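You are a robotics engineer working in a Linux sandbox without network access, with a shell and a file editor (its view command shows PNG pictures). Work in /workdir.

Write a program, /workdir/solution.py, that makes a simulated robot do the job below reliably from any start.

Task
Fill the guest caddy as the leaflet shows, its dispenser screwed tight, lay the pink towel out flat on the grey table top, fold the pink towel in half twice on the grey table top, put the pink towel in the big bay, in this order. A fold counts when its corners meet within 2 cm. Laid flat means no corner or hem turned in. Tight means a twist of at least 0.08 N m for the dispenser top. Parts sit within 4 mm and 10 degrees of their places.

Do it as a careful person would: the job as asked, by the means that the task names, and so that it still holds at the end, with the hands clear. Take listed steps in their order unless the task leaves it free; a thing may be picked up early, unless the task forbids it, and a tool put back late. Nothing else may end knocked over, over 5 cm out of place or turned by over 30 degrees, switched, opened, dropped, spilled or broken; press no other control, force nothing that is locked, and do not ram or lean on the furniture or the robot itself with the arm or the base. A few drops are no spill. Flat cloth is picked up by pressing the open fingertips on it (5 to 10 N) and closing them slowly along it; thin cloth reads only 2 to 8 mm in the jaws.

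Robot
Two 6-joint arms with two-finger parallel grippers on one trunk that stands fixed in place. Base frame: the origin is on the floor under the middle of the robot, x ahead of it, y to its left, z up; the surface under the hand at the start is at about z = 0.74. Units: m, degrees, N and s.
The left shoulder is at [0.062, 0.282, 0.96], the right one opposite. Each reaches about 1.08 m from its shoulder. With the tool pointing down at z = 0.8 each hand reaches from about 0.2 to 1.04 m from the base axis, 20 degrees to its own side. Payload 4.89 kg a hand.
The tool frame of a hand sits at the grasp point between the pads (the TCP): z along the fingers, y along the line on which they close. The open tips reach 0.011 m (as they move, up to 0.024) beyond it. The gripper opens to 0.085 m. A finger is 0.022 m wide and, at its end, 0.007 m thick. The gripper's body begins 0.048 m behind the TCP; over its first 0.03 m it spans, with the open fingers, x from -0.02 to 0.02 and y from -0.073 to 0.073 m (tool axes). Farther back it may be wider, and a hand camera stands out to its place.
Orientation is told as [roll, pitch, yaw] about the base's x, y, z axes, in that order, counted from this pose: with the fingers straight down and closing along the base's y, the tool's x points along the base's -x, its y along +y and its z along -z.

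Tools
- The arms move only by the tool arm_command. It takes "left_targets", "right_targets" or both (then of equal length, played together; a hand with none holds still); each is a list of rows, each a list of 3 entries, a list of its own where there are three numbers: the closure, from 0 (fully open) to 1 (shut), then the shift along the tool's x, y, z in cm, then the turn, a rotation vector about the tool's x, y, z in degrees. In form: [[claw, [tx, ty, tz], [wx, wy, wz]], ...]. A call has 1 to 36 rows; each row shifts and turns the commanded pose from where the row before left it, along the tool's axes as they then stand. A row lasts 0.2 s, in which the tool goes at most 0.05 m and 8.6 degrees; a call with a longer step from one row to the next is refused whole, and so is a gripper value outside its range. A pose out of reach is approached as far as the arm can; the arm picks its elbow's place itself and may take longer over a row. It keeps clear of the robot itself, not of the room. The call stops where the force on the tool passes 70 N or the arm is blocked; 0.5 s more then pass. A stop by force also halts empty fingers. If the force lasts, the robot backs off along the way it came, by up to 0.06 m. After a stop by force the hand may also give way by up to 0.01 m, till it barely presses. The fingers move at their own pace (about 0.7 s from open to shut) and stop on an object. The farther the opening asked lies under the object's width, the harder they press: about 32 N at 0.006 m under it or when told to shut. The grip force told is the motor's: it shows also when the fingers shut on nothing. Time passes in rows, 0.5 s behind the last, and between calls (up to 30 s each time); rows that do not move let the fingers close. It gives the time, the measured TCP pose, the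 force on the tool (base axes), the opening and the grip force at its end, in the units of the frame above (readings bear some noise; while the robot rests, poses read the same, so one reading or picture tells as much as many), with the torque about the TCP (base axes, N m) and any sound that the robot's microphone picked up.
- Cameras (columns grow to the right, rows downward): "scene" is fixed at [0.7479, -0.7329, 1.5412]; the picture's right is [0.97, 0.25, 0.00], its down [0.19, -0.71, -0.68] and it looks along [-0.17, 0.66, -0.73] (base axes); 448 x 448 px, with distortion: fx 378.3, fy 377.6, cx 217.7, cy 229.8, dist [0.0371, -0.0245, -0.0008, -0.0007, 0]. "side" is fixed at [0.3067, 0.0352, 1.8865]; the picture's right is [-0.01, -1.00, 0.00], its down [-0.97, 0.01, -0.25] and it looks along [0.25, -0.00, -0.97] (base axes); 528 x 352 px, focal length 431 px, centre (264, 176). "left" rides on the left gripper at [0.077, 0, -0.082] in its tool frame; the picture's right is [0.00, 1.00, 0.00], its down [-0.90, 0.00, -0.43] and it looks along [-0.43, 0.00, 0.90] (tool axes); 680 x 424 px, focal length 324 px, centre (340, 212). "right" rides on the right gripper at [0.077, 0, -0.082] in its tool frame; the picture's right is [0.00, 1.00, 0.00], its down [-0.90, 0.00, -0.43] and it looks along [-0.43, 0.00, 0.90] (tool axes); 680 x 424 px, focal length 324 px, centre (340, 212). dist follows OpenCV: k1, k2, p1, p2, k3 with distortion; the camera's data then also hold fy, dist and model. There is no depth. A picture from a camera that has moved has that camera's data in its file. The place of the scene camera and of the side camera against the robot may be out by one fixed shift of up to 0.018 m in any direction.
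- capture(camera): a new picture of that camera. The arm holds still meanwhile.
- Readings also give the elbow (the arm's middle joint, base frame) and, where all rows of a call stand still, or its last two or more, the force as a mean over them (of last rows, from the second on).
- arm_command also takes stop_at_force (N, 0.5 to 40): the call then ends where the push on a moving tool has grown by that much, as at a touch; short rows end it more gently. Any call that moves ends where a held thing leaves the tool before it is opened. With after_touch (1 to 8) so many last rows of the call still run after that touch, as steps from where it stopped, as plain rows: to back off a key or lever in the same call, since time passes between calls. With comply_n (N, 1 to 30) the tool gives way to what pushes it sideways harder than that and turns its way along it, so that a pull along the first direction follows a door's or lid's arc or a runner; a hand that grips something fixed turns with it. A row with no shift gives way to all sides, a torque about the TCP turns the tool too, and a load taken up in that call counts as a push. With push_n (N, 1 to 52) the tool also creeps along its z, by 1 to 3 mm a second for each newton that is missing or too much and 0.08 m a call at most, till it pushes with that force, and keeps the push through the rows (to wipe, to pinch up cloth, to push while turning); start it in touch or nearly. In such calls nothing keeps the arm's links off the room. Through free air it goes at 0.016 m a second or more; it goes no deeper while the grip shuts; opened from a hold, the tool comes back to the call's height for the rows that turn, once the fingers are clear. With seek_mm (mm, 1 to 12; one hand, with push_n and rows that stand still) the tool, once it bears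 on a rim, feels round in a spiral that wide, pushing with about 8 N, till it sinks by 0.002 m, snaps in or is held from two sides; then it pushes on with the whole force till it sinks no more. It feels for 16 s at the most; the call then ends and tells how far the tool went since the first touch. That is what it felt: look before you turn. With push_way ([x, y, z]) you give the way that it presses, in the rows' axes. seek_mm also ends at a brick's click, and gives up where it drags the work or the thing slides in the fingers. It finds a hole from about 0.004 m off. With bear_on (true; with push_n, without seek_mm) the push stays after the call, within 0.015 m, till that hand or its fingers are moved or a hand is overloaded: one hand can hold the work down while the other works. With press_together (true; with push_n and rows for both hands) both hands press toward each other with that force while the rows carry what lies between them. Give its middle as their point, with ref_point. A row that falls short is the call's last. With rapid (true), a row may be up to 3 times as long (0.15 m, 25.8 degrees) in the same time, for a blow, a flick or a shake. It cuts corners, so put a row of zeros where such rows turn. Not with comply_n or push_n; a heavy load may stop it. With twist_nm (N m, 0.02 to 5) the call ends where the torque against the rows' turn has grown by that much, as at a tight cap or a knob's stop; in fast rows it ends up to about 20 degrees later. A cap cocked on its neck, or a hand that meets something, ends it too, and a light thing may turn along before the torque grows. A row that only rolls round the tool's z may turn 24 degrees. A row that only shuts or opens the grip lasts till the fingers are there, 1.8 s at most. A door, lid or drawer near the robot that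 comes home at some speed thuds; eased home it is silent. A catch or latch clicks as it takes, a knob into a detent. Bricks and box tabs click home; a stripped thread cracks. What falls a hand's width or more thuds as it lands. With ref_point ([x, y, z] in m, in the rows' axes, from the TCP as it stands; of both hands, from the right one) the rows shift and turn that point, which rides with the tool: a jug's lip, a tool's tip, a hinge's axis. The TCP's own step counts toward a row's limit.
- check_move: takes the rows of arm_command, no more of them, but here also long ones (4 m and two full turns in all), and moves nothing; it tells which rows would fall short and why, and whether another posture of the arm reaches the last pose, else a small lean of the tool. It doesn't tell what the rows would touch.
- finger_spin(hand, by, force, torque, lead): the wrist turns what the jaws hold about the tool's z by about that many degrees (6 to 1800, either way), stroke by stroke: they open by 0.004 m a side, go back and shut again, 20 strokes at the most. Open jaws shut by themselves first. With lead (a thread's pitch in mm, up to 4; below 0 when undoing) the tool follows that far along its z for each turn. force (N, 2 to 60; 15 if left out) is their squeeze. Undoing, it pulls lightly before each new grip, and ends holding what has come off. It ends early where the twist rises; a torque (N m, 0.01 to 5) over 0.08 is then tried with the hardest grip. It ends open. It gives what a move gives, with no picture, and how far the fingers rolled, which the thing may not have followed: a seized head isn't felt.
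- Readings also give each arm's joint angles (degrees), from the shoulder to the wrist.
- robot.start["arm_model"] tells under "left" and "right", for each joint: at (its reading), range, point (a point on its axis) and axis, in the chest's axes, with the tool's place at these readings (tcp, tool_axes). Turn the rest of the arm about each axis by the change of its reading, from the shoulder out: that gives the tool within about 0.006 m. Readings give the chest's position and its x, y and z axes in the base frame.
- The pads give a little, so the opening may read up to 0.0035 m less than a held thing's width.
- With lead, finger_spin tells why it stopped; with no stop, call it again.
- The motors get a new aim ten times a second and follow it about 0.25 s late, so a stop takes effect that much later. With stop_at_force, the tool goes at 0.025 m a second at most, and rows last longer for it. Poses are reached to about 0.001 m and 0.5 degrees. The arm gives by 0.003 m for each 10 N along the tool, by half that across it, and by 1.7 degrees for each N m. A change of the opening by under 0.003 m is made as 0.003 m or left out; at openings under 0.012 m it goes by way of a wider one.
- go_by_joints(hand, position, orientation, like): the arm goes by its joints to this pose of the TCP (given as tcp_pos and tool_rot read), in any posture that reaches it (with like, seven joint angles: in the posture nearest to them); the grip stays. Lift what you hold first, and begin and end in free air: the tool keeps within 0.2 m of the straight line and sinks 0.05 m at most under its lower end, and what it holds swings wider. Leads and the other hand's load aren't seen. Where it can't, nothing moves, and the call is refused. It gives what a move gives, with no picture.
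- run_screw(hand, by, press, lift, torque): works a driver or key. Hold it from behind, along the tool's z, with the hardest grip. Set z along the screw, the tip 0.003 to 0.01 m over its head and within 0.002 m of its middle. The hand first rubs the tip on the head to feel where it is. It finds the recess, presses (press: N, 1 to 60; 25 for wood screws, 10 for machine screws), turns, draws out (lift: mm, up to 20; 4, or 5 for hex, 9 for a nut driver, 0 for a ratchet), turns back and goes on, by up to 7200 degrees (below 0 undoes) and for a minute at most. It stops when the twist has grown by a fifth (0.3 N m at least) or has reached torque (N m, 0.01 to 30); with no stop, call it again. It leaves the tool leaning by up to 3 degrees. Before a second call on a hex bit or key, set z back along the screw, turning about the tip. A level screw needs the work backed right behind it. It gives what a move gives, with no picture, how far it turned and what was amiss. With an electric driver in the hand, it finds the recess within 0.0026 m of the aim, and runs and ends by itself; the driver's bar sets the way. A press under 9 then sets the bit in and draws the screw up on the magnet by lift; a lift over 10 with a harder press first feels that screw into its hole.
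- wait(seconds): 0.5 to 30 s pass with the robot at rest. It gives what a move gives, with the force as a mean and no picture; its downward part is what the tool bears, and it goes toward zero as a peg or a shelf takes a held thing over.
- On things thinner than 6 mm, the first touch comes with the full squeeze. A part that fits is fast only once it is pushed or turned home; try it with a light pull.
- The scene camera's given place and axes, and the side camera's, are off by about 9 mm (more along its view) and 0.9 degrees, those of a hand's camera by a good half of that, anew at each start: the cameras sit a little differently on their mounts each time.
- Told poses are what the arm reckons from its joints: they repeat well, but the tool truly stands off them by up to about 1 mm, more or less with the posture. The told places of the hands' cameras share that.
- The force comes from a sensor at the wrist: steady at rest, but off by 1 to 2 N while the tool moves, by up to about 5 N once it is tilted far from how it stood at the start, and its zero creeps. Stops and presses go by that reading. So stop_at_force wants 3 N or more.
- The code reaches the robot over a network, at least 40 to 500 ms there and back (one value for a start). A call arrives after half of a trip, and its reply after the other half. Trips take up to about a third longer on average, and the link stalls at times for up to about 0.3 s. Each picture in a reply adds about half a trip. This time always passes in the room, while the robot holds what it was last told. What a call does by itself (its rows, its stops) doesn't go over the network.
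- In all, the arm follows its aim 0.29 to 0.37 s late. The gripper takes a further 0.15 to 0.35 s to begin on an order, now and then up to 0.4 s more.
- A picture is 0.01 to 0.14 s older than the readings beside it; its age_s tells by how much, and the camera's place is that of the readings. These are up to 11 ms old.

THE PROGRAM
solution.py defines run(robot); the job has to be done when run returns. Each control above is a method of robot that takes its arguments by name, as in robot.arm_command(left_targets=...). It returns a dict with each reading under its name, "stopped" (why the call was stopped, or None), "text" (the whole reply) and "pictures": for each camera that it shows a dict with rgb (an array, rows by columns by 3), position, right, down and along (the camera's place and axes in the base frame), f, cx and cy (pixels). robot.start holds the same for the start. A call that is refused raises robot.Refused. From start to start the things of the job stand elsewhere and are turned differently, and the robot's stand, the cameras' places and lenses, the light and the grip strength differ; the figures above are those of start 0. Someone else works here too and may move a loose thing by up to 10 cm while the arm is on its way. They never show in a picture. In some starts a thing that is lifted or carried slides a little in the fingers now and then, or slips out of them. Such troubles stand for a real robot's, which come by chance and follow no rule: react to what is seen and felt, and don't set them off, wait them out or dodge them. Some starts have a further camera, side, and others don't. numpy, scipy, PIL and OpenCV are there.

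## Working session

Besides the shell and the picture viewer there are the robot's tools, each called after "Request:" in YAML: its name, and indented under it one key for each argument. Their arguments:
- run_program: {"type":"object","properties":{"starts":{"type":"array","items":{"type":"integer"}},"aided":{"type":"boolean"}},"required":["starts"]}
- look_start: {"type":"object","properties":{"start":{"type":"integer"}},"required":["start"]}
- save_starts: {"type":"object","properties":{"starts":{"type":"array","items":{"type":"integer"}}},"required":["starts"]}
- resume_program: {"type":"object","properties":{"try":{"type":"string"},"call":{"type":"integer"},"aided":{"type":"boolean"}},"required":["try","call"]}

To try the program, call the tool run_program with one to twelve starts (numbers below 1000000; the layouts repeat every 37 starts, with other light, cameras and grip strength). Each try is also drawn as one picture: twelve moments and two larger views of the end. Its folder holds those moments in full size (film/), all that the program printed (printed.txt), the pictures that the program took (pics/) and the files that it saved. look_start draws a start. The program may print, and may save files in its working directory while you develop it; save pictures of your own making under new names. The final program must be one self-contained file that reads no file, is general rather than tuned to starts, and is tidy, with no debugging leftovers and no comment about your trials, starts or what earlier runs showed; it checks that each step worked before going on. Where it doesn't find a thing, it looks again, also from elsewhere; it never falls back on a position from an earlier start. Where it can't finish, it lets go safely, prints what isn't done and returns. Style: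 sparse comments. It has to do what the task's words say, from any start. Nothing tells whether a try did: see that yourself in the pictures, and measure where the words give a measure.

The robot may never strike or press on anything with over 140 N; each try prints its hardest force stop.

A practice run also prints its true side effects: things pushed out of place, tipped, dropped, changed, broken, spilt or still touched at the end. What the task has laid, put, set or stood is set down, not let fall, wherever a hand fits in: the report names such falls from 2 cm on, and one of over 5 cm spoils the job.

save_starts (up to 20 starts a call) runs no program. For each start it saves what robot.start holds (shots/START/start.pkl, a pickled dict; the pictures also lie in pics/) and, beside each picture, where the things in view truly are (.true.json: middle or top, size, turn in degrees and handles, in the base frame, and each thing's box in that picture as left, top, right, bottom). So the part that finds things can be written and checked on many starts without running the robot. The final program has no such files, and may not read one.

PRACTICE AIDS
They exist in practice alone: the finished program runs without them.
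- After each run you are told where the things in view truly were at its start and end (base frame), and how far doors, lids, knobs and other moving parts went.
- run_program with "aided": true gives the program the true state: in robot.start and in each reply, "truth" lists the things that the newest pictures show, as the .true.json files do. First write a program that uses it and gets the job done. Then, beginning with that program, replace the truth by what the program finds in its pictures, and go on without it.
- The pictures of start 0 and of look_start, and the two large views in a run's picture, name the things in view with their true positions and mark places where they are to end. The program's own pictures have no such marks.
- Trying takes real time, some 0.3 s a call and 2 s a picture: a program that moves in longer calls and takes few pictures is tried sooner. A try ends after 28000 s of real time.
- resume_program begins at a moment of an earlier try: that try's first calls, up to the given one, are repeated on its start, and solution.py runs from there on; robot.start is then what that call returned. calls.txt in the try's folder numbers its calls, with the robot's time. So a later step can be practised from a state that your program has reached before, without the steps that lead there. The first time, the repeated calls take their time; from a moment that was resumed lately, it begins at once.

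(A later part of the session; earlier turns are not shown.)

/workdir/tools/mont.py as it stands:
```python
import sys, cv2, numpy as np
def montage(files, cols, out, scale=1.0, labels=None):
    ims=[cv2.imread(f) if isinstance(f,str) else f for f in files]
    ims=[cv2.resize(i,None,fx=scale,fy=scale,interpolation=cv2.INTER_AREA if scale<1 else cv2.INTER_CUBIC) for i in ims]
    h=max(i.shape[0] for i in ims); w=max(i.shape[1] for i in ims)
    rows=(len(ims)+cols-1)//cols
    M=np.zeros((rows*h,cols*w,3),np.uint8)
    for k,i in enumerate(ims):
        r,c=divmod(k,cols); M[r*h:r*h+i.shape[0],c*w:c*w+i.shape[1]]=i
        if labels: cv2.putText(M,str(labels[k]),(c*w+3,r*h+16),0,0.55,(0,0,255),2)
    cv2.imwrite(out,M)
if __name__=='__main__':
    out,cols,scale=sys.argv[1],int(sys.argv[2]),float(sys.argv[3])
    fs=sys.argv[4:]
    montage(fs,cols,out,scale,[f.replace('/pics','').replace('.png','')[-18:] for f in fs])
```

Request:
look_start:
  start: 1

```text
time_s: 0.0
left_tcp_pos: [0.5351, 0.2697, 1.069]
left_tool_rot: [0.0, 0.0, 0.0]
left_ft_force: [0.0, 0.0, 0.0]
left_torque: [0.0, 0.0, 0.0]
left_finger_gap: 0.0852
left_finger_force: 0.2
left_joint angles: [1.9, -0.6, 0.0, 101.5, 100.9, 90.0, 2.0]
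left_elbow: [0.0551, 0.4129, 1.3849]
right_tcp_pos: [0.5431, -0.1365, 1.0315]
right_tool_rot: [0.0, 0.0, -0.1]
right_ft_force: [0.0, 0.0, 0.0]
right_torque: [0.0, 0.0, 0.0]
right_finger_gap: 0.0852
right_finger_force: 0.0
right_joint angles: [16.6, 9.0, 0.0, 96.7, 105.7, 90.0, 16.7]
right_elbow: [0.1221, -0.3938, 1.3798]
chest position: [0.0001, 0.0002, 0.9599]
chest axes: [[1.0, 0.0, 0.0], [0.0, 1.0, 0.0], [0.0, 0.0, 1.0]]
pictures: runs/003_start1/pics/000_scene.png, runs/003_start1/pics/000_right.png, runs/003_start1/pics/000_left.png, runs/003_start1/pics/000_side.png
```

```bash
cd /workdir; mkdir -p src; cat > src/base0.py <<'E'
import math
import numpy as np
import cv2
from scipy.spatial.transform import Rotation as Rot

R0 = np.diag([-1.0, 1.0, -1.0])
def rpy(r=0, p=0, y=0):
    return Rot.from_euler('xyz', [r, p, y], degrees=True).as_matrix() @ R0

class Arm:
    def __init__(s, robot, side):
        s.robot, s.side, s.claw = robot, side, 0.0
        s.update(robot.start)
    def update(s, r):
        s.r = r
        s.p = np.array(r[s.side+'_tcp_pos']); s.R = rpy(*r[s.side+'_tool_rot'])
        s.f = np.array(r[s.side+'_ft_force']); s.gap = r[s.side+'_finger_gap']
    def rows(s, p, R, step=0.045, turn=8.0):
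        rv = Rot.from_matrix(s.R.T @ R).as_rotvec(degrees=True)
        d = np.array(p) - s.p
        n = max(1, math.ceil(np.linalg.norm(d)/step), math.ceil(np.linalg.norm(rv)/turn))
        rows = []
        Rk = s.R
        for k in range(n):
            rows.append([s.claw, list(Rk.T @ d / n * 100), list(rv / n)])
            Rk = Rk @ Rot.from_rotvec(rv/n, degrees=True).as_matrix()
        return rows
    def cmd(s, rows, **kw):
        r = s.robot.arm_command(**{s.side+'_targets': rows}, **kw); s.update(r); return r
    def move(s, p, R=None, step=0.045, **kw):
        rows = s.rows(p, s.R if R is None else R, step)
        for k in range(0, len(rows), 36):
            r = s.cmd(rows[k:k+36], **kw)
            if r['stopped']: break
        return r
E
cat src/base0.py > solution.py; cat >> solution.py <<'E'
import time
def run(robot):
    L, Rr = Arm(robot,'left'), Arm(robot,'right')
    print([m for m in dir(robot)])
    T={t['name']:t for t in robot.start['truth']}
    r=Rr.move([0.5,-0.4,1.1],rpy(0,0,0)); print(r['text']); print(r.keys())
    lf=T['caddy leaflet']['centre']
    def view(A,target,R,dist):
        cam=R@np.array([0.077,0,-0.082]); al=R@np.array([-0.43,0,0.9])
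        p=np.array(target)-al*dist-cam
        r=A.move(p,R); print('view',np.round(p,3),A.p,r['stopped'],r[A.side+'_tool_rot'])
        r=robot.capture(camera=A.side)
        return r
    for dy in (0.12,0.0,-0.12):
        for dz in (0.05,-0.07):
            r=view(L,[lf[0]+dz*0.6-0.02,lf[1]+dy,lf[2]+dz],rpy(0,-30,0),0.19)
    print(r['text'], r.keys())
    L.move([0.5,0.3,1.05],rpy(0,0,0))
    view(L,T['guest caddy']['centre'],rpy(0,25,0),0.3)
    c=np.array(T['guest caddy']['centre'])
    view(L,c+[0.06,0.09,0],rpy(0,25,0),0.18)
    view(L,c+[-0.06,0.09,0],rpy(0,25,0),0.18)
    view(L,c+[0,0.09,0],rpy(0,-20,0),0.25)
    for n in ('square dispenser bottle','dispenser top','wooden jar lid','oblong soap holder'):
        Rr.move(Rr.p*[1,1,0]+[0,0,1.0])
        view(Rr,T[n]['centre'],rpy(0,0,0),0.22)
        view(Rr,T[n]['centre'],rpy(0,-25,0),0.24)
E
```

```text
(no output)
```

Request:
run_program:
  starts: [0]
  aided: true

```text
start 0: the program ran to its end; ended at 46 s after 42 calls; force stops 0; side effects: none; picture: runs/004_start0/film.png
truly, at the start (base frame, m): square dispenser bottle middle [0.683, -0.376, 0.785], turned -3.0 degrees; round guest jar middle [0.5, -0.495, 0.779], turned 90.0 degrees; wooden jar lid middle [0.505, -0.405, 0.763], turned 90.0 degrees; oblong soap holder middle [0.647, -0.462, 0.76], turned 67.0 degrees; yellow guest soap middle [0.636, -0.219, 0.755], turned 144.0 degrees; dispenser top middle [0.429, -0.339, 0.762], turned -3.0 degrees; pink towel middle [0.484, -0.15, 0.76], its own corners [[0.505, -0.271, 0.745], [0.561, -0.171, 0.749], [0.618, -0.049, 0.743], [0.467, -0.234, 0.793]], 30% lying open; grey table top top [0.695, -0.1, 0.74], turned -90.0 degrees; big bay top [0.495, 0.136,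 0.746], turned -90.0 degrees; guest caddy middle [0.495, 0.18, 0.755], turned -90.0 degrees; guest set board middle [0.495, -0.45, 0.782], turned -90.0 degrees; caddy leaflet middle [0.873, -0.052, 0.873], turned -87.0 degrees
truly, at the end (base frame, m): square dispenser bottle middle [0.683, -0.376, 0.785], turned -3.0 degrees; round guest jar middle [0.5, -0.495, 0.779], turned 90.0 degrees; wooden jar lid middle [0.505, -0.405, 0.763], turned 90.0 degrees; oblong soap holder middle [0.647, -0.462, 0.76], turned 67.0 degrees; yellow guest soap middle [0.636, -0.219, 0.755], turned 144.0 degrees; dispenser top middle [0.429, -0.339, 0.762], turned -3.0 degrees; pink towel middle [0.484, -0.15, 0.76], its own corners [[0.505, -0.271, 0.745], [0.561, -0.171, 0.749], [0.618, -0.049, 0.743], [0.467, -0.234, 0.793]], 30% lying open; grey table top top [0.695, -0.1, 0.74], turned -90.0 degrees; big bay top [0.495, 0.136, 0.746], turned -90.0 degrees; guest set board middle [0.495, -0.45, 0.782], turned -90.0 degrees; guest caddy middle [0.495, 0.18, 0.755], turned -90.0 degrees; blue t-shirt middle [0.683, -0.706, 0.772], its own corners (two of the hem, then the upper outer ends) [[0.604, -0.71, 0.741], [0.676, -0.702, 0.741], [0.732, -0.804, 0.741], [0.628, -0.629, 0.741]], the middle of its top edge [0.767, -0.729, 0.745], 21% lying open
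ft_torque: [0.12, 0.03, 0.0]
left_finger_gap: 0.0852
left_finger_force: 0.1
left_joint angles: [-1.1, 7.7, 0.0, 99.9, 107.5, 90.0, -0.9]
left_elbow: [0.1169, 0.414, 1.3811]
right_tcp_pos: [0.5003, -0.4, 1.0992]
right_tool_rot: [0.2, -0.2, 0.0]
right_ft_force: [-0.1, 0.5, -0.2]
right_torque: [-0.05, -0.02, 0.02]
right_finger_gap: 0.0852
right_finger_force: 0.1
right_joint angles: [-15.2, -9.6, 0.0, 105.2, 95.6, 89.8, -15.2]
right_elbow: [-0.007, -0.395, 1.3789]
right joints allow a turn about the tool's z of: [190.0, -160.0]
chest position: [0.0, -0.0001, 0.9599]
chest axes: [[1.0, -0.0001, -0.0001], [0.0001, 1.0, 0.0], [0.0001, 0.0, 1.0]]
dict_keys(['stopped', 'text', 'time_s', 'left_tcp_pos', 'left_tool_rot', 'left_ft_force', 'left_torque', 'left_finger_gap', 'left_finger_force', 'left_joint angles', 'left_elbow', 'right_tcp_pos', 'right_tool_rot', 'right_ft_force', 'right_torque', 'right_finger_gap', 'right_finger_force', 'right_joint angles', 'right_elbow', "right joints allow a turn about the tool's z of", 'chest position', 'chest axes', 'truth', 'pictures'])
view [0.834 0.068 0.998] [0.8339 0.068  0.998 ] None [0.0, -29.9, 0.1]
view [0.762 0.068 0.878] [0.7631 0.0684 0.8776] None [-0.1, -30.3, 0.1]
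view [ 0.834 -0.052  0.998] [ 0.8348 -0.0525  0.9969] None [0.3, -29.7, -0.3]
view [ 0.762 -0.052  0.878] [ 0.7627 -0.0522  0.8777] None [0.0, -30.1, 0.2]
view [ 0.834 -0.172  0.998] [ 0.8343 -0.1722  0.9971] None [-0.2, -29.7, -0.1]
view [ 0.762 -0.172  0.878] [ 0.763  -0.1713  0.8788] None [-0.3, -30.5, 0.4]
taken dict_keys(['stopped', 'text', 'taken', 'truth', 'pictures'])
view [0.527 0.18  0.947] [0.5273 0.1798 0.948 ] None [0.1, 25.1, -0.1]
view [0.588 0.27  0.828] [0.5884 0.2708 0.8267] None [-0.2, 25.4, 0.4]
view [0.468 0.27  0.828] [0.4679 0.2695 0.8272] None [0.0, 24.6, 0.0]
view [0.417 0.27  0.879] [0.4176 0.2705 0.8789] None [-0.1, -20.1, 0.1]
view [ 0.665 -0.376  0.901] [ 0.665  -0.3758  0.901 ] None [0.0, 0.2, 0.0]
view [ 0.603 -0.376  0.895] [ 0.6025 -0.3762  0.896 ] None [0.1, -25.2, 0.0]
view [ 0.411 -0.339  0.878] [ 0.4112 -0.3383  0.877 ] None [-0.1, -0.4, 0.1]
view [ 0.349 -0.339  0.872] [ 0.3649 -0.3391  0.8738] None [0.1, -18.4, 0.1]
view [ 0.487 -0.405  0.879] [ 0.4874 -0.4053  0.8788] None [-0.1, 0.0, 0.1]
view [ 0.425 -0.405  0.873] [ 0.4246 -0.405   0.8739] None [-0.1, -25.0, 0.0]
view [ 0.629 -0.462  0.876] [ 0.6291 -0.4627  0.8768] None [0.2, -0.2, 0.0]
view [ 0.567 -0.462  0.87 ] [ 0.5668 -0.4616  0.8696] None [-0.1, -24.7, 0.0]
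```

```bash
cd /workdir; ls runs/004_start0 runs/004_start0/pics | head -80 | tr '\n' ' '; head -c 900 runs/004_start0/printed.txt; head -8 runs/004_start0/calls.txt | cut -c1-200
```

```text
runs/004_start0: calls.txt film film.png pics printed.txt solution.py  runs/004_start0/pics: 000_left.json 000_left.png 000_right.json 000_right.png 000_scene.json 000_scene.png 000_side.json 000_side.png 003_left.json 003_left.png 006_left.json 006_left.png 008_left.json 008_left.png 010_left.json 010_left.png 013_left.json 013_left.png 015_left.json 015_left.png 019_left.json 019_left.png 021_left.json 021_left.png 023_left.json 023_left.png 026_left.json 026_left.png 030_right.json 030_right.png 032_right.json 032_right.png 036_right.json 036_right.png 038_right.json 038_right.png 042_right.json 042_right.png 044_right.json 044_right.png 048_right.json 048_right.png 050_right.json 050_right.png ['Refused', '__class__', '__delattr__', '__dict__', '__dir__', '__doc__', '__eq__', '__firstlineno__', '__format__', '__ge__', '__getattr__', '__getattribute__', '__getstate__', '__gt__', '__hash__', '__init__', '__init_subclass__', '__le__', '__lt__', '__module__', '__ne__', '__new__', '__reduce__', '__reduce_ex__', '__repr__', '__setattr__', '__sizeof__', '__static_attributes__', '__str__', '__subclasshook__', '__weakref__', '_answer', '_n', 'start']
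time_s: 1.8
left_tcp_pos: [0.5929, 0.2956, 1.0211]
left_tool_rot: [0.0, 0.0, 0.1]
left_ft_force: [0.2, -0.6, -0.1]
left_torque: [0.12, 0.03, 0.0]
left_finger_gap: 0.0852
left_finger_force: 0.1
left_joint angles: [-1.1, 7.7, 0.0, 99.9, 107.5, 90.0, -0.9]
left_elbow: [0.1169, 0.414, 1.3811]
right_tcp_pos: [0.5003, -0.4, 1.0992]
right_tool_rot: [0.2, -0.2, 0.0]
right_ft_force: [-0.1, 0.5, -0.2]
right_torque: [-0.05, -0.02, 0.02]
right_finger_1 1.8 s arm_command
2 4.1 s arm_command
3 4.2 s capture
4 5.8 s arm_command
5 5.9 s capture
6 7.8 s arm_command
7 7.9 s capture
8 9.5 s arm_command
```

```bash
cd /workdir; python3 - <<'E'
import sys; sys.path.insert(0,'tools')
from mont import *
P='runs/004_start0/pics/'
ims=[cv2.rotate(cv2.imread(P+f'{k:03d}_left.png'),cv2.ROTATE_180) for k in (3,8,13,6,10,15)]
montage(ims,3,'v/a.png',1.0)
E
```

```text
(no output)
```

View /workdir/v/a.png

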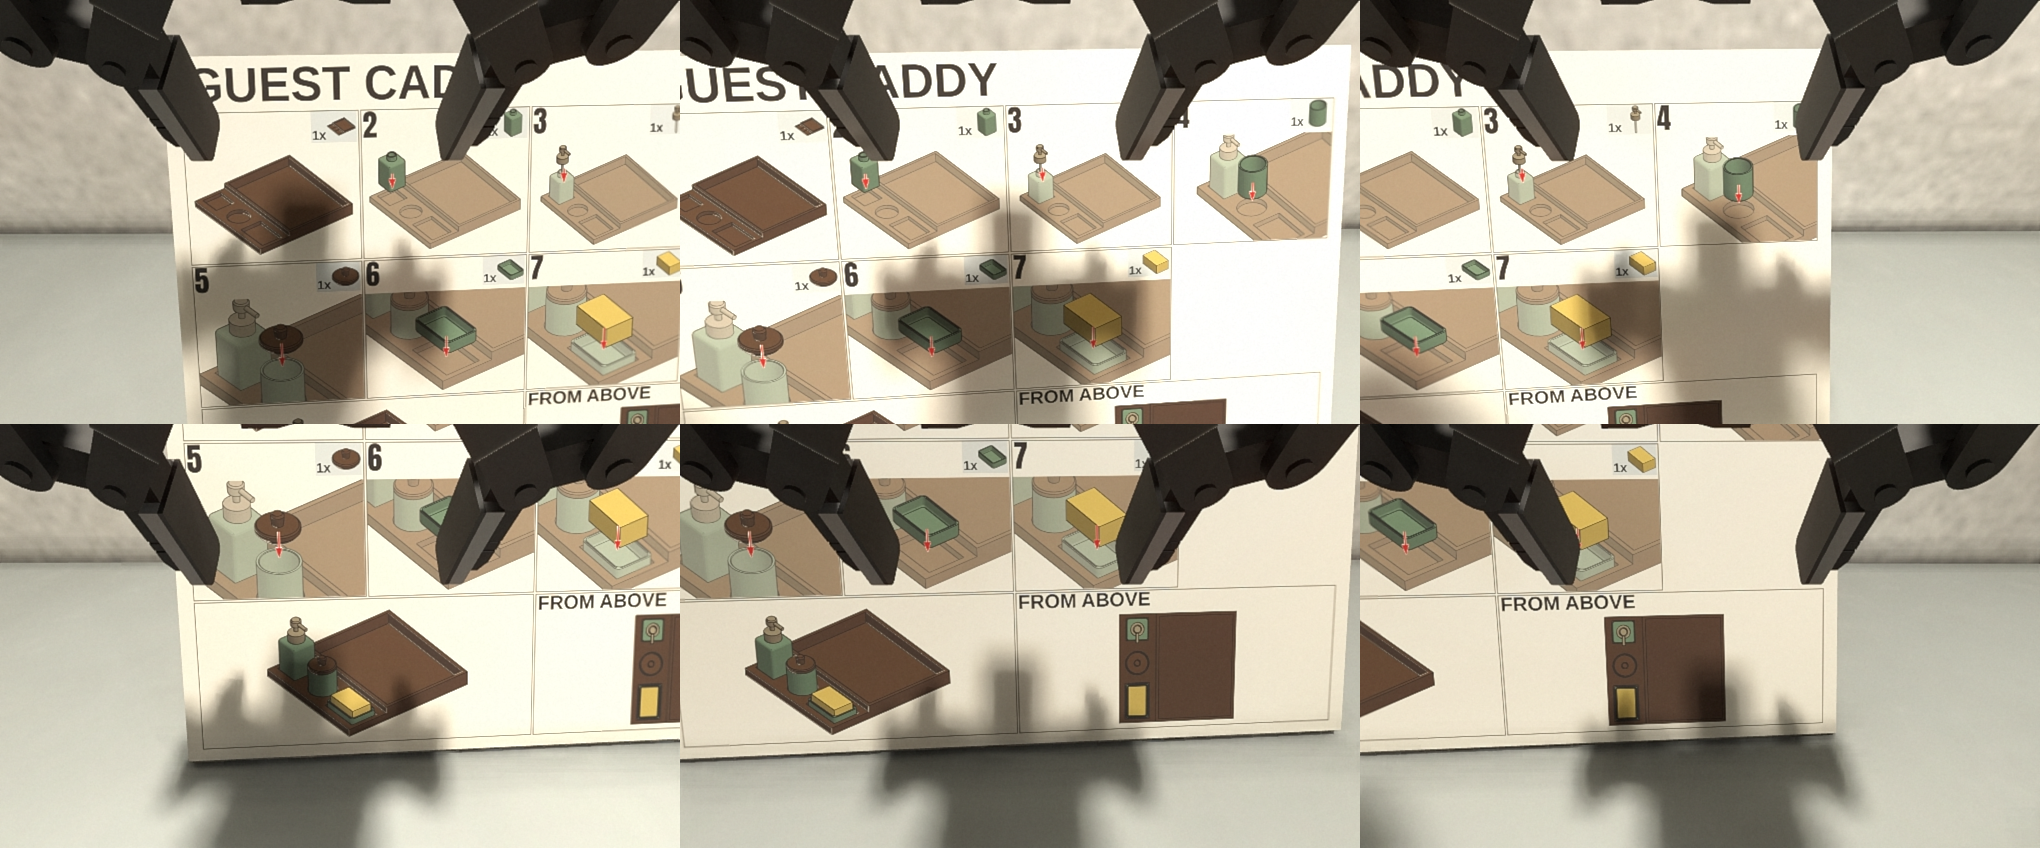

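```bash
cd /workdir; python3 - <<'E'
import sys; sys.path.insert(0,'tools')
from mont import *
P='runs/004_start0/pics/'
ims=[cv2.imread(P+f'{k:03d}_left.png') for k in (19,21,23,26)]
montage(ims,2,'v/a.png',1.0)
ims=[cv2.imread(P+f'{k:03d}_right.png') for k in (30,32,36,38,42,44,48,50)]
montage(ims,2,'v/b.png',1.0)
E
```

```text
(no output)
```

View /workdir/v/a.png

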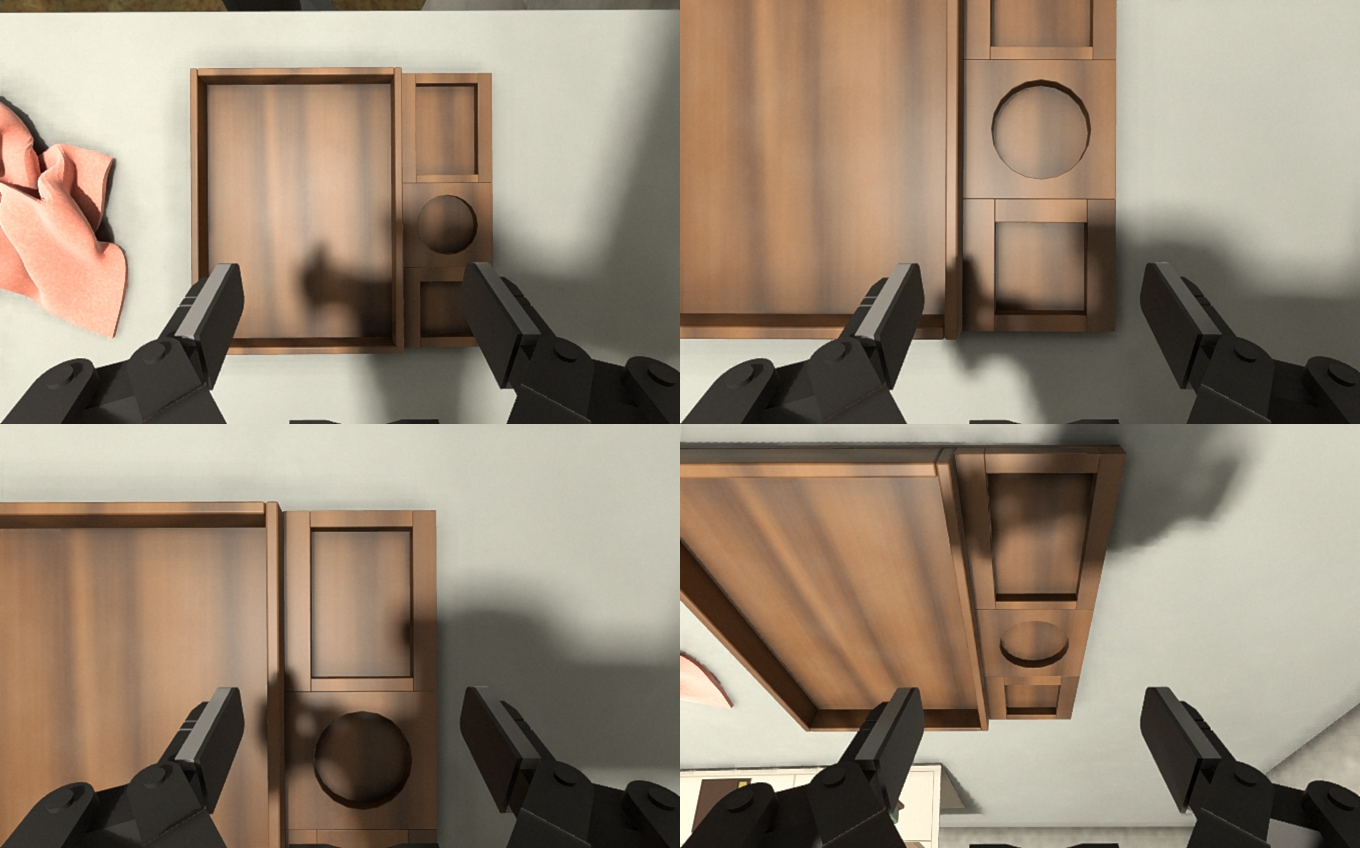

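View /workdir/v/b.png

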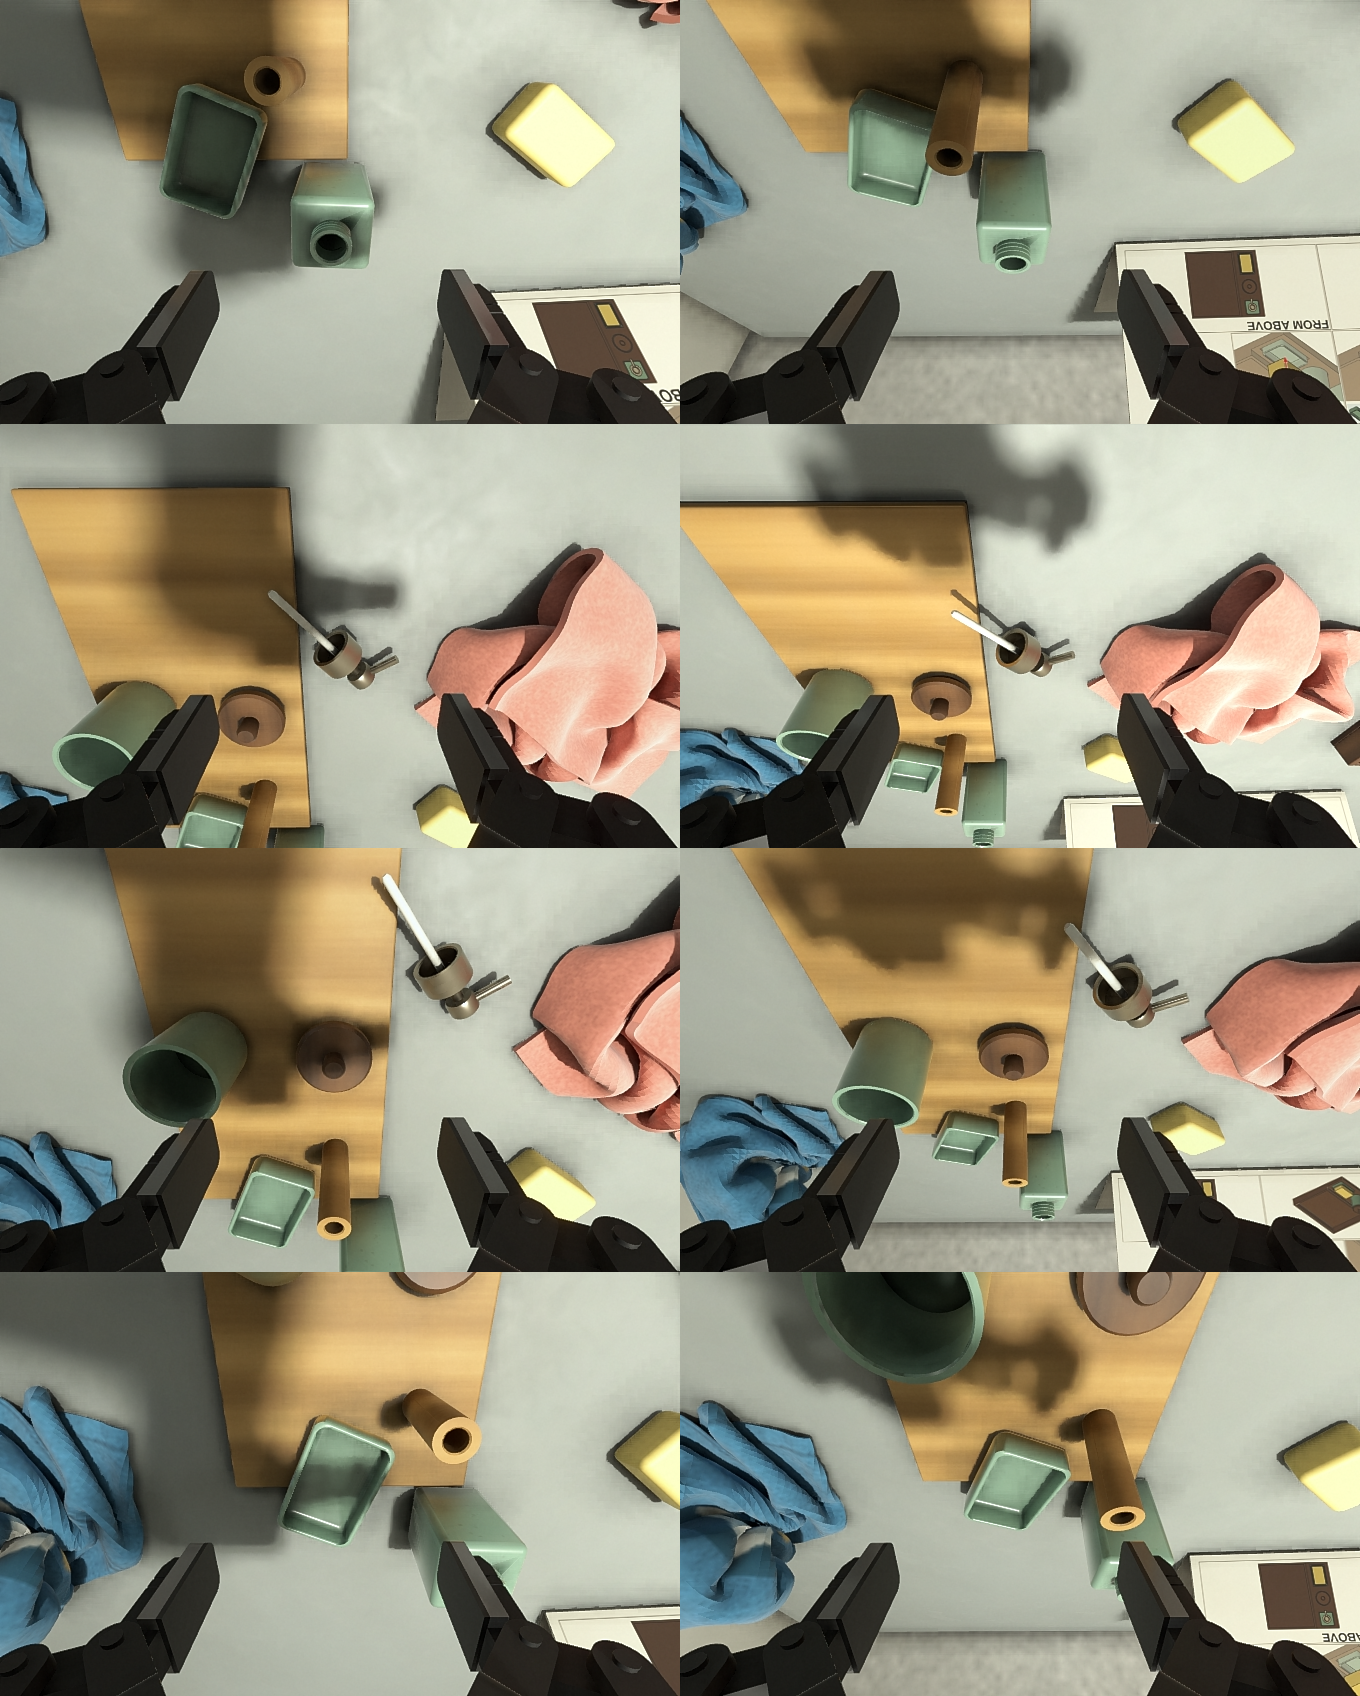

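```bash
cd /workdir; python3 - <<'E'
import pickle,numpy as np
for s in range(0,12):
    d=pickle.load(open(f'shots/{s}/start.pkl','rb'))
    p=d['pictures']
    print(s,[(c,p[c]['f'],p[c]['rgb'].shape[:2],'dist' in p[c]) for c in p],np.round(p['scene']['position'],2), np.round(np.array(p['left']['position'])-d['left_tcp_pos'],4))
E
cat > src/a_base.py <<'E'
import math

import cv2
import numpy as np
from scipy import ndimage, optimize
from scipy.spatial.transform import Rotation

DOWN = np.diag([-1.0, 1.0, -1.0])
UP = np.array([0.0, 0.0, 1.0])


def vec(*a):
    return np.array(a, float)


def unit(v):
    v = np.asarray(v, float)
    return v / (np.linalg.norm(v) + 1e-12)


def norm(v):
    return float(np.linalg.norm(v))


def rot(v):
    """Rotation matrix of a rotation vector in degrees."""
    return cv2.Rodrigues(np.radians(np.asarray(v, float)))[0]


def rotvec(R):
    return Rotation.from_matrix(R).as_rotvec(degrees=True)


def rz(a):
    return rot([0, 0, a])


def heading(a):
    return vec(math.cos(math.radians(a)), math.sin(math.radians(a)), 0)


def bearing(v):
    return math.degrees(math.atan2(v[1], v[0]))


def wrap(a, period=360.0):
    return (a + period / 2) % period - period / 2


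def at(p, z):
    return vec(p[0], p[1], z)


def tool(yaw=0.0, pitch=0.0, roll=0.0):
    """Tool axes: fingers down, then rolled, pitched and turned about the base axes."""
    return rz(yaw) @ rot([0, pitch, 0]) @ rot([roll, 0, 0]) @ DOWN


class Failed(Exception):
    """A step did not work."""
E
cat > src/x_arm0.py <<'E'

class Arm:
    def __init__(s, robot, side):
        s.robot, s.side, s.claw = robot, side, 0.0
        s.update(robot.start)
    def update(s, r):
        s.r = r
        a = r[s.side+'_tool_rot']
        s.p = np.array(r[s.side+'_tcp_pos']); s.R = tool(a[2], a[1], a[0])
        s.f = np.array(r[s.side+'_ft_force']); s.gap = r[s.side+'_finger_gap']
    def rows(s, p, R, step=0.045, turn=8.0, n=None, p0=None, R0=None):
        p0 = s.p if p0 is None else p0; Rk = s.R if R0 is None else R0
        rv = rotvec(Rk.T @ R)
        d = np.array(p) - p0
        n = n or max(1, math.ceil(norm(d)/step), math.ceil(norm(rv)/turn))
        rows = []
        for k in range(n):
            rows.append([s.claw, list(Rk.T @ d / n * 100), list(rv / n)])
            Rk = Rk @ rot(rv/n)
        return rows
    def cmd(s, rows, **kw):
        r = s.robot.arm_command(**{s.side+'_targets': rows}, **kw); s.update(r); return r
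    def move(s, p, R=None, step=0.045, **kw):
        rows = s.rows(p, s.R if R is None else R, step)
        for k in range(0, len(rows), 36):
            r = s.cmd(rows[k:k+36], **kw)
            if r['stopped']: break
        return r
    def show(s, tag=''):
        print(tag, s.side, 't', s.r['time_s'], s.p, s.r[s.side+'_tool_rot'], 'F', s.f, 'gap', s.gap, s.r[s.side+'_finger_force'], s.r['stopped'])
Z=[0,0,0]
def towel(robot, cam='side'):
    r=robot.capture(camera=cam)
    for t in r['truth']:
        if t['name']=='pink towel':
            c=np.array(t['own_corners']); print('towel',t['own_corners'],t['lies_open'],t['top_z'],'sides',np.round([norm(c[i]-c[i-1]) for i in range(4)],3)); return c
E
cat src/a_base.py src/x_arm0.py > solution.py; cat >> solution.py <<'E'
def run(robot):
    L, Rr = Arm(robot,'left'), Arm(robot,'right')
    Rr.move([0.45,-0.45,1.1])
    # table touch tests
    for claw in (0,0.3,0.5,0.75,1.0):
        L.claw=claw
        L.move([0.68,0.1,0.785],tool(0)); L.cmd([[claw,Z,Z]])
        L.move([0.68,0.1,0.74],stop_at_force=4); L.show('touch %.2f'%claw)
    L.cmd([[1,[0,0,0.3],Z]]); L.show('push3')
    L.cmd([[1,Z,Z]]*3); L.show('zero')
    L.cmd([[1,Z,Z]]*3); L.show('zero')
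    L.claw=0.5
    L.move([0.68,0.1,0.8])
    c=np.array([0.618,-0.049,0]); d=unit([0.484-0.618,-0.15+0.049,0])
    g=c+d*0.02
    R=tool(bearing(d)-90-180) if False else tool(wrap(bearing(d)+90,180))
    L.move(at(g,0.85),R); robot.capture(camera='left')
    L.move(at(g,0.79),R)
    L.move(at(g,0.74),stop_at_force=3); L.show('touch')
    robot.capture(camera='left')
    r=L.cmd([[0.5,Z,Z]]*3+[[0.5+0.05*k,Z,Z] for k in range(1,11)]+[[1,Z,Z]]*3,push_n=7); L.show('pinch'); print(r['text'][-400:])
    L.claw=1
    robot.capture(camera='left')
    L.move(at(g,0.82),step=0.02); L.show('up'); robot.capture(camera='left')
    L.move([0.5,-0.05,1.25],step=0.03); L.show('up'); towel(robot); robot.capture(camera='scene')
    Rr.move([0.5,-0.4,1.05],tool(90,-50)); Rr.show(); towel(robot,'right')
E
```

```text
0 [('scene', 378.3, (448, 448), True), ('right', 323.7, (424, 680), False), ('left', 323.7, (424, 680), False), ('side', 430.6, (352, 528), False)] [ 0.75 -0.73  1.54] [-0.0756  0.0007  0.0814]
1 [('scene', 361.6, (448, 448), True), ('right', 323.7, (424, 680), False), ('left', 323.7, (424, 680), False), ('side', 483.6, (352, 528), False)] [ 0.94 -0.78  1.63] [-0.0758  0.0006  0.0817]
2 [('scene', 368.1, (448, 448), True), ('right', 323.7, (424, 680), False), ('left', 323.7, (424, 680), False), ('side', 343.0, (352, 528), False)] [ 0.92 -0.6   1.61] [-0.0776 -0.0005  0.0816]
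3 [('scene', 468.6, (448, 448), True), ('right', 323.7, (424, 680), False), ('left', 323.7, (424, 680), False), ('side', 452.3, (352, 528), False)] [ 0.05 -0.8   1.49] [-0.0769  0.0015  0.0816]
4 [('scene', 459.6, (448, 448), True), ('right', 323.7, (424, 680), False), ('left', 323.7, (424, 680), False), ('side', 483.6, (352, 528), False)] [ 0.   -0.76  1.46] [-0.077   0.0014  0.0817]
5 [('scene', 302.5, (448, 448), True), ('right', 323.7, (424, 680), False), ('left', 323.7, (424, 680), False), ('side', 355.6, (352, 528), False)] [ 1.02 -0.39  1.76] [-0.0763 -0.0012  0.0817]
6 [('scene', 324.1, (448, 448), True), ('right', 323.7, (424, 680), False), ('left', 323.7, (424, 680), False), ('side', 376.0, (352, 528), False)] [ 0.95 -0.56  1.71] [-0.0755 -0.0005  0.0819]
7 [('scene', 556.3, (448, 448), True), ('right', 323.7, (424, 680), False), ('left', 323.7, (424, 680), False), ('side', 357.7, (352, 528), False)] [ 0.9  -0.7   2.07] [-0.0751 -0.0008  0.082 ]
8 [('scene', 332.4, (448, 448), True), ('right', 323.7, (424, 680), False), ('left', 323.7, (424, 680), False), ('side', 403.2, (352, 528), False)] [ 0.86 -0.69  1.62] [-0.0756  0.0013  0.0817]
9 [('scene', 610.6, (448, 448), True), ('right', 323.7, (424, 680), False), ('left', 323.7, (424, 680), False), ('side', 402.7, (352, 528), False)] [-0.66 -0.97  1.95] [-0.076  -0.0013  0.0816]
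10 [('scene', 443.1, (448, 448), True), ('right', 323.7, (424, 680), False), ('left', 323.7, (424, 680), False), ('side', 483.6, (352, 528), False)] [ 0.13 -0.83  1.44] [-0.0782  0.0014  0.0815]
11 [('scene', 361.8, (448, 448), True), ('right', 323.7, (424, 680), False), ('left', 323.7, (424, 680), False), ('side', 468.7, (352, 528), False)] [ 0.74 -0.77  1.64] [-0.0777  0.0012  0.0814]
```

Request:
run_program:
  starts: [0]
  aided: true

```text
start 0: the program ran to its end; ended at 52 s after 34 calls; force stops 0; side effects: guest towel is still touched; picture: runs/005_start0/film.png
truly, at the start (base frame, m): square dispenser bottle middle [0.683, -0.376, 0.785], turned -3.0 degrees; round guest jar middle [0.5, -0.495, 0.779], turned 90.0 degrees; wooden jar lid middle [0.505, -0.405, 0.763], turned 90.0 degrees; oblong soap holder middle [0.647, -0.462, 0.76], turned 67.0 degrees; yellow guest soap middle [0.636, -0.219, 0.755], turned 144.0 degrees; dispenser top middle [0.429, -0.339, 0.762], turned -3.0 degrees; pink towel middle [0.484, -0.15, 0.76], its own corners [[0.505, -0.271, 0.745], [0.561, -0.171, 0.749], [0.618, -0.049, 0.743], [0.467, -0.234, 0.793]], 30% lying open; grey table top top [0.695, -0.1, 0.74], turned -90.0 degrees; big bay top [0.495, 0.136, 0.746], turned -90.0 degrees; guest caddy middle [0.495, 0.18, 0.755], turned -90.0 degrees; guest set board middle [0.495, -0.45, 0.782], turned -90.0 degrees; caddy leaflet middle [0.873, -0.052, 0.873], turned -87.0 degrees
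truly, at the end (base frame, m): square dispenser bottle middle [0.683, -0.376, 0.785], turned -3.0 degrees; round guest jar middle [0.5, -0.495, 0.779], turned 90.0 degrees; wooden jar lid middle [0.505, -0.405, 0.763], turned 90.0 degrees; oblong soap holder middle [0.647, -0.462, 0.76], turned 67.0 degrees; yellow guest soap middle [0.636, -0.219, 0.755], turned 144.0 degrees; dispenser top middle [0.429, -0.339, 0.762], turned -3.0 degrees; pink towel middle [0.502, -0.061, 0.978], its own corners [[0.486, -0.09, 0.744], [0.459, -0.017, 0.829], [0.502, -0.049, 1.223], [0.57, -0.061, 0.996]], 10% lying open; grey table top top [0.695, -0.1, 0.74], turned -90.0 degrees; big bay top [0.495, 0.136, 0.746], turned -90.0 degrees; guest set board middle [0.495, -0.45, 0.782], turned -90.0 degrees
s much as was asked; the commanded pose now lies on the row's line, as far along as the tool got
touch 0.50 left t 16.8 [0.6803 0.1002 0.7627] [0.0, -0.1, 0.2] F [-0.4  0.5  0.5] gap 0.0425 0.2 stopped in row 2 (left hand): the force on the tool changed by as much as was asked; the commanded pose now lies on the row's line, as far along as the tool got
touch 0.75 left t 21.2 [0.6798 0.1    0.7646] [0.0, -0.1, 0.2] F [-0.3 -0.2  0.8] gap 0.0211 0.1 stopped in row 1 (left hand): the force on the tool changed by as much as was asked; the commanded pose now lies on the row's line, as far along as the tool got
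touch 1.00 left t 25.6 [0.68   0.0998 0.7644] [0.0, 0.0, -0.3] F [ 0.  -0.3  0.9] gap 0.0 23.3 stopped in row 1 (left hand): the force on the tool changed by as much as was asked; the commanded pose now lies on the row's line, as far along as the tool got
push3 left t 26.5 [0.68   0.0998 0.7643] [0.0, 0.0, -0.3] F [-1.8  0.6  6.7] gap 0.0 23.6 None
zero left t 27.8 [0.68   0.0998 0.7643] [0.0, 0.0, -0.3] F [-2.   0.8  6.8] gap 0.0 23.6 None
zero left t 29.1 [0.68   0.0998 0.7643] [0.0, 0.0, -0.3] F [-1.8  0.8  6.7] gap 0.0 22.7 None
touch left t 36.2 [ 0.6023 -0.0611  0.7666] [-0.2, 0.0, -52.8] F [ 0.2 -0.1  2.7] gap 0.0425 0.2 stopped in row 2 (left hand): the force on the tool changed by as much as was asked; the commanded pose now lies on the row's line, as far along as the tool got
pinch left t 42.7 [ 0.6021 -0.0612  0.7681] [-0.1, -0.3, -52.8] F [-0.9 -0.3  7.1] gap 0.0029 31.4 None

right_mean force: [0.2, -0.31, 0.2]
right_torque: [0.08, 0.05, 0.02]
right_finger_gap: 0.0852
right_finger_force: 0.0
right_joint angles: [-24.4, -16.9, 0.0, 110.5, 93.6, 90.0, -24.4]
right_elbow: [-0.0501, -0.362, 1.367]
left joints allow a turn about the tool's z of: [150.0, -190.0]
chest position: [-0.0001, -0.0001, 0.9599]
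chest axes: [[1.0, 0.0, 0.0001], [0.0, 1.0, 0.0], [-0.0001, 0.0, 1.0]]
up left t 44.3 [ 0.6017 -0.0606  0.8174] [0.0, -0.1, -52.8] F [-0.1 -0.7 -0.8] gap 0.0029 31.4 None
up left t 48.2 [ 0.5025 -0.0502  1.2488] [0.0, 0.0, -52.8] F [ 0.4  0.5 -0.7] gap 0.0029 32.0 None
towel [[0.49, -0.075, 0.743], [0.452, -0.025, 0.83], [0.502, -0.049, 1.223], [0.565, -0.036, 0.996]] 0.1 1.231 sides [0.267 0.107 0.397 0.236]
 right t 51.9 [ 0.5003 -0.4004  1.0504] [0.1, -49.7, 90.2] F [-2.7 -0.4 -0.7] gap 0.0852 0.0 None
towel [[0.486, -0.088, 0.743], [0.463, -0.015, 0.828], [0.502, -0.049, 1.223], [0.572, -0.065, 0.996]] 0.1 1.231 sides [0.268 0.114 0.398 0.238]
```

```bash
cd /workdir; R=$(ls -d runs/* | tail -1); cat $R/printed.txt; ls $R/pics/*.png
```

```text
touch 0.00 left t 7.6 [0.6806 0.1002 0.7514] [0.0, 0.0, 0.2] F [-0.1 -0.3  1.3] gap 0.0852 0.4 stopped in row 2 (left hand): the force on the tool changed by as much as was asked; the commanded pose now lies on the row's line, as far along as the tool got
touch 0.30 left t 12.2 [0.6804 0.0996 0.7593] [0.0, 0.1, -0.4] F [-0.6 -0.2  0.5] gap 0.0593 0.1 stopped in row 1 (left hand): the force on the tool changed by as much as was asked; the commanded pose now lies on the row's line, as far along as the tool got
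touch 0.50 left t 16.8 [0.6803 0.1002 0.7627] [0.0, -0.1, 0.2] F [-0.4  0.5  0.5] gap 0.0425 0.2 stopped in row 2 (left hand): the force on the tool changed by as much as was asked; the commanded pose now lies on the row's line, as far along as the tool got
touch 0.75 left t 21.2 [0.6798 0.1    0.7646] [0.0, -0.1, 0.2] F [-0.3 -0.2  0.8] gap 0.0211 0.1 stopped in row 1 (left hand): the force on the tool changed by as much as was asked; the commanded pose now lies on the row's line, as far along as the tool got
touch 1.00 left t 25.6 [0.68   0.0998 0.7644] [0.0, 0.0, -0.3] F [ 0.  -0.3  0.9] gap 0.0 23.3 stopped in row 1 (left hand): the force on the tool changed by as much as was asked; the commanded pose now lies on the row's line, as far along as the tool got
push3 left t 26.5 [0.68   0.0998 0.7643] [0.0, 0.0, -0.3] F [-1.8  0.6  6.7] gap 0.0 23.6 None
zero left t 27.8 [0.68   0.0998 0.7643] [0.0, 0.0, -0.3] F [-2.   0.8  6.8] gap 0.0 23.6 None
zero left t 29.1 [0.68   0.0998 0.7643] [0.0, 0.0, -0.3] F [-1.8  0.8  6.7] gap 0.0 22.7 None
touch left t 36.2 [ 0.6023 -0.0611  0.7666] [-0.2, 0.0, -52.8] F [ 0.2 -0.1  2.7] gap 0.0425 0.2 stopped in row 2 (left hand): the force on the tool changed by as much as was asked; the commanded pose now lies on the row's line, as far along as the tool got
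pinch left t 42.7 [ 0.6021 -0.0612  0.7681] [-0.1, -0.3, -52.8] F [-0.9 -0.3  7.1] gap 0.0029 31.4 None

right_mean force: [0.2, -0.31, 0.2]
right_torque: [0.08, 0.05, 0.02]
right_finger_gap: 0.0852
right_finger_force: 0.0
right_joint angles: [-24.4, -16.9, 0.0, 110.5, 93.6, 90.0, -24.4]
right_elbow: [-0.0501, -0.362, 1.367]
left joints allow a turn about the tool's z of: [150.0, -190.0]
chest position: [-0.0001, -0.0001, 0.9599]
chest axes: [[1.0, 0.0, 0.0001], [0.0, 1.0, 0.0], [-0.0001, 0.0, 1.0]]
up left t 44.3 [ 0.6017 -0.0606  0.8174] [0.0, -0.1, -52.8] F [-0.1 -0.7 -0.8] gap 0.0029 31.4 None
up left t 48.2 [ 0.5025 -0.0502  1.2488] [0.0, 0.0, -52.8] F [ 0.4  0.5 -0.7] gap 0.0029 32.0 None
towel [[0.49, -0.075, 0.743], [0.452, -0.025, 0.83], [0.502, -0.049, 1.223], [0.565, -0.036, 0.996]] 0.1 1.231 sides [0.267 0.107 0.397 0.236]
 right t 51.9 [ 0.5003 -0.4004  1.0504] [0.1, -49.7, 90.2] F [-2.7 -0.4 -0.7] gap 0.0852 0.0 None
towel [[0.486, -0.088, 0.743], [0.463, -0.015, 0.828], [0.502, -0.049, 1.223], [0.572, -0.065, 0.996]] 0.1 1.231 sides [0.268 0.114 0.398 0.238]
runs/005_start0/pics/000_left.png
runs/005_start0/pics/000_right.png
runs/005_start0/pics/000_scene.png
runs/005_start0/pics/000_side.png
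runs/005_start0/pics/027_left.png
runs/005_start0/pics/031_left.png
runs/005_start0/pics/034_left.png
runs/005_start0/pics/036_left.png
runs/005_start0/pics/039_side.png
runs/005_start0/pics/040_scene.png
runs/005_start0/pics/042_right.png
```

```bash
cd /workdir; P=runs/005_start0/pics; stat -c '%y %n' runs/005_start0/solution.py $P/000_left.png $P/027_left.png $P/036_left.png $P/042_right.png runs/005_start0/film.png; python3 tools/mont.py v/a.png 3 0.8 $P/031_left.png $P/034_left.png $P/036_left.png $P/039_side.png $P/040_scene.png $P/042_right.png
```

```text
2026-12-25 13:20:18.462632050 +0000 runs/005_start0/solution.py
1970-01-01 00:00:00.000000000 +0000 runs/005_start0/pics/000_left.png
1970-01-01 00:00:00.000000000 +0000 runs/005_start0/pics/027_left.png
1970-01-01 00:00:00.000000000 +0000 runs/005_start0/pics/036_left.png
1970-01-01 00:00:00.000000000 +0000 runs/005_start0/pics/042_right.png
1970-01-01 00:00:00.000000000 +0000 runs/005_start0/film.png
```

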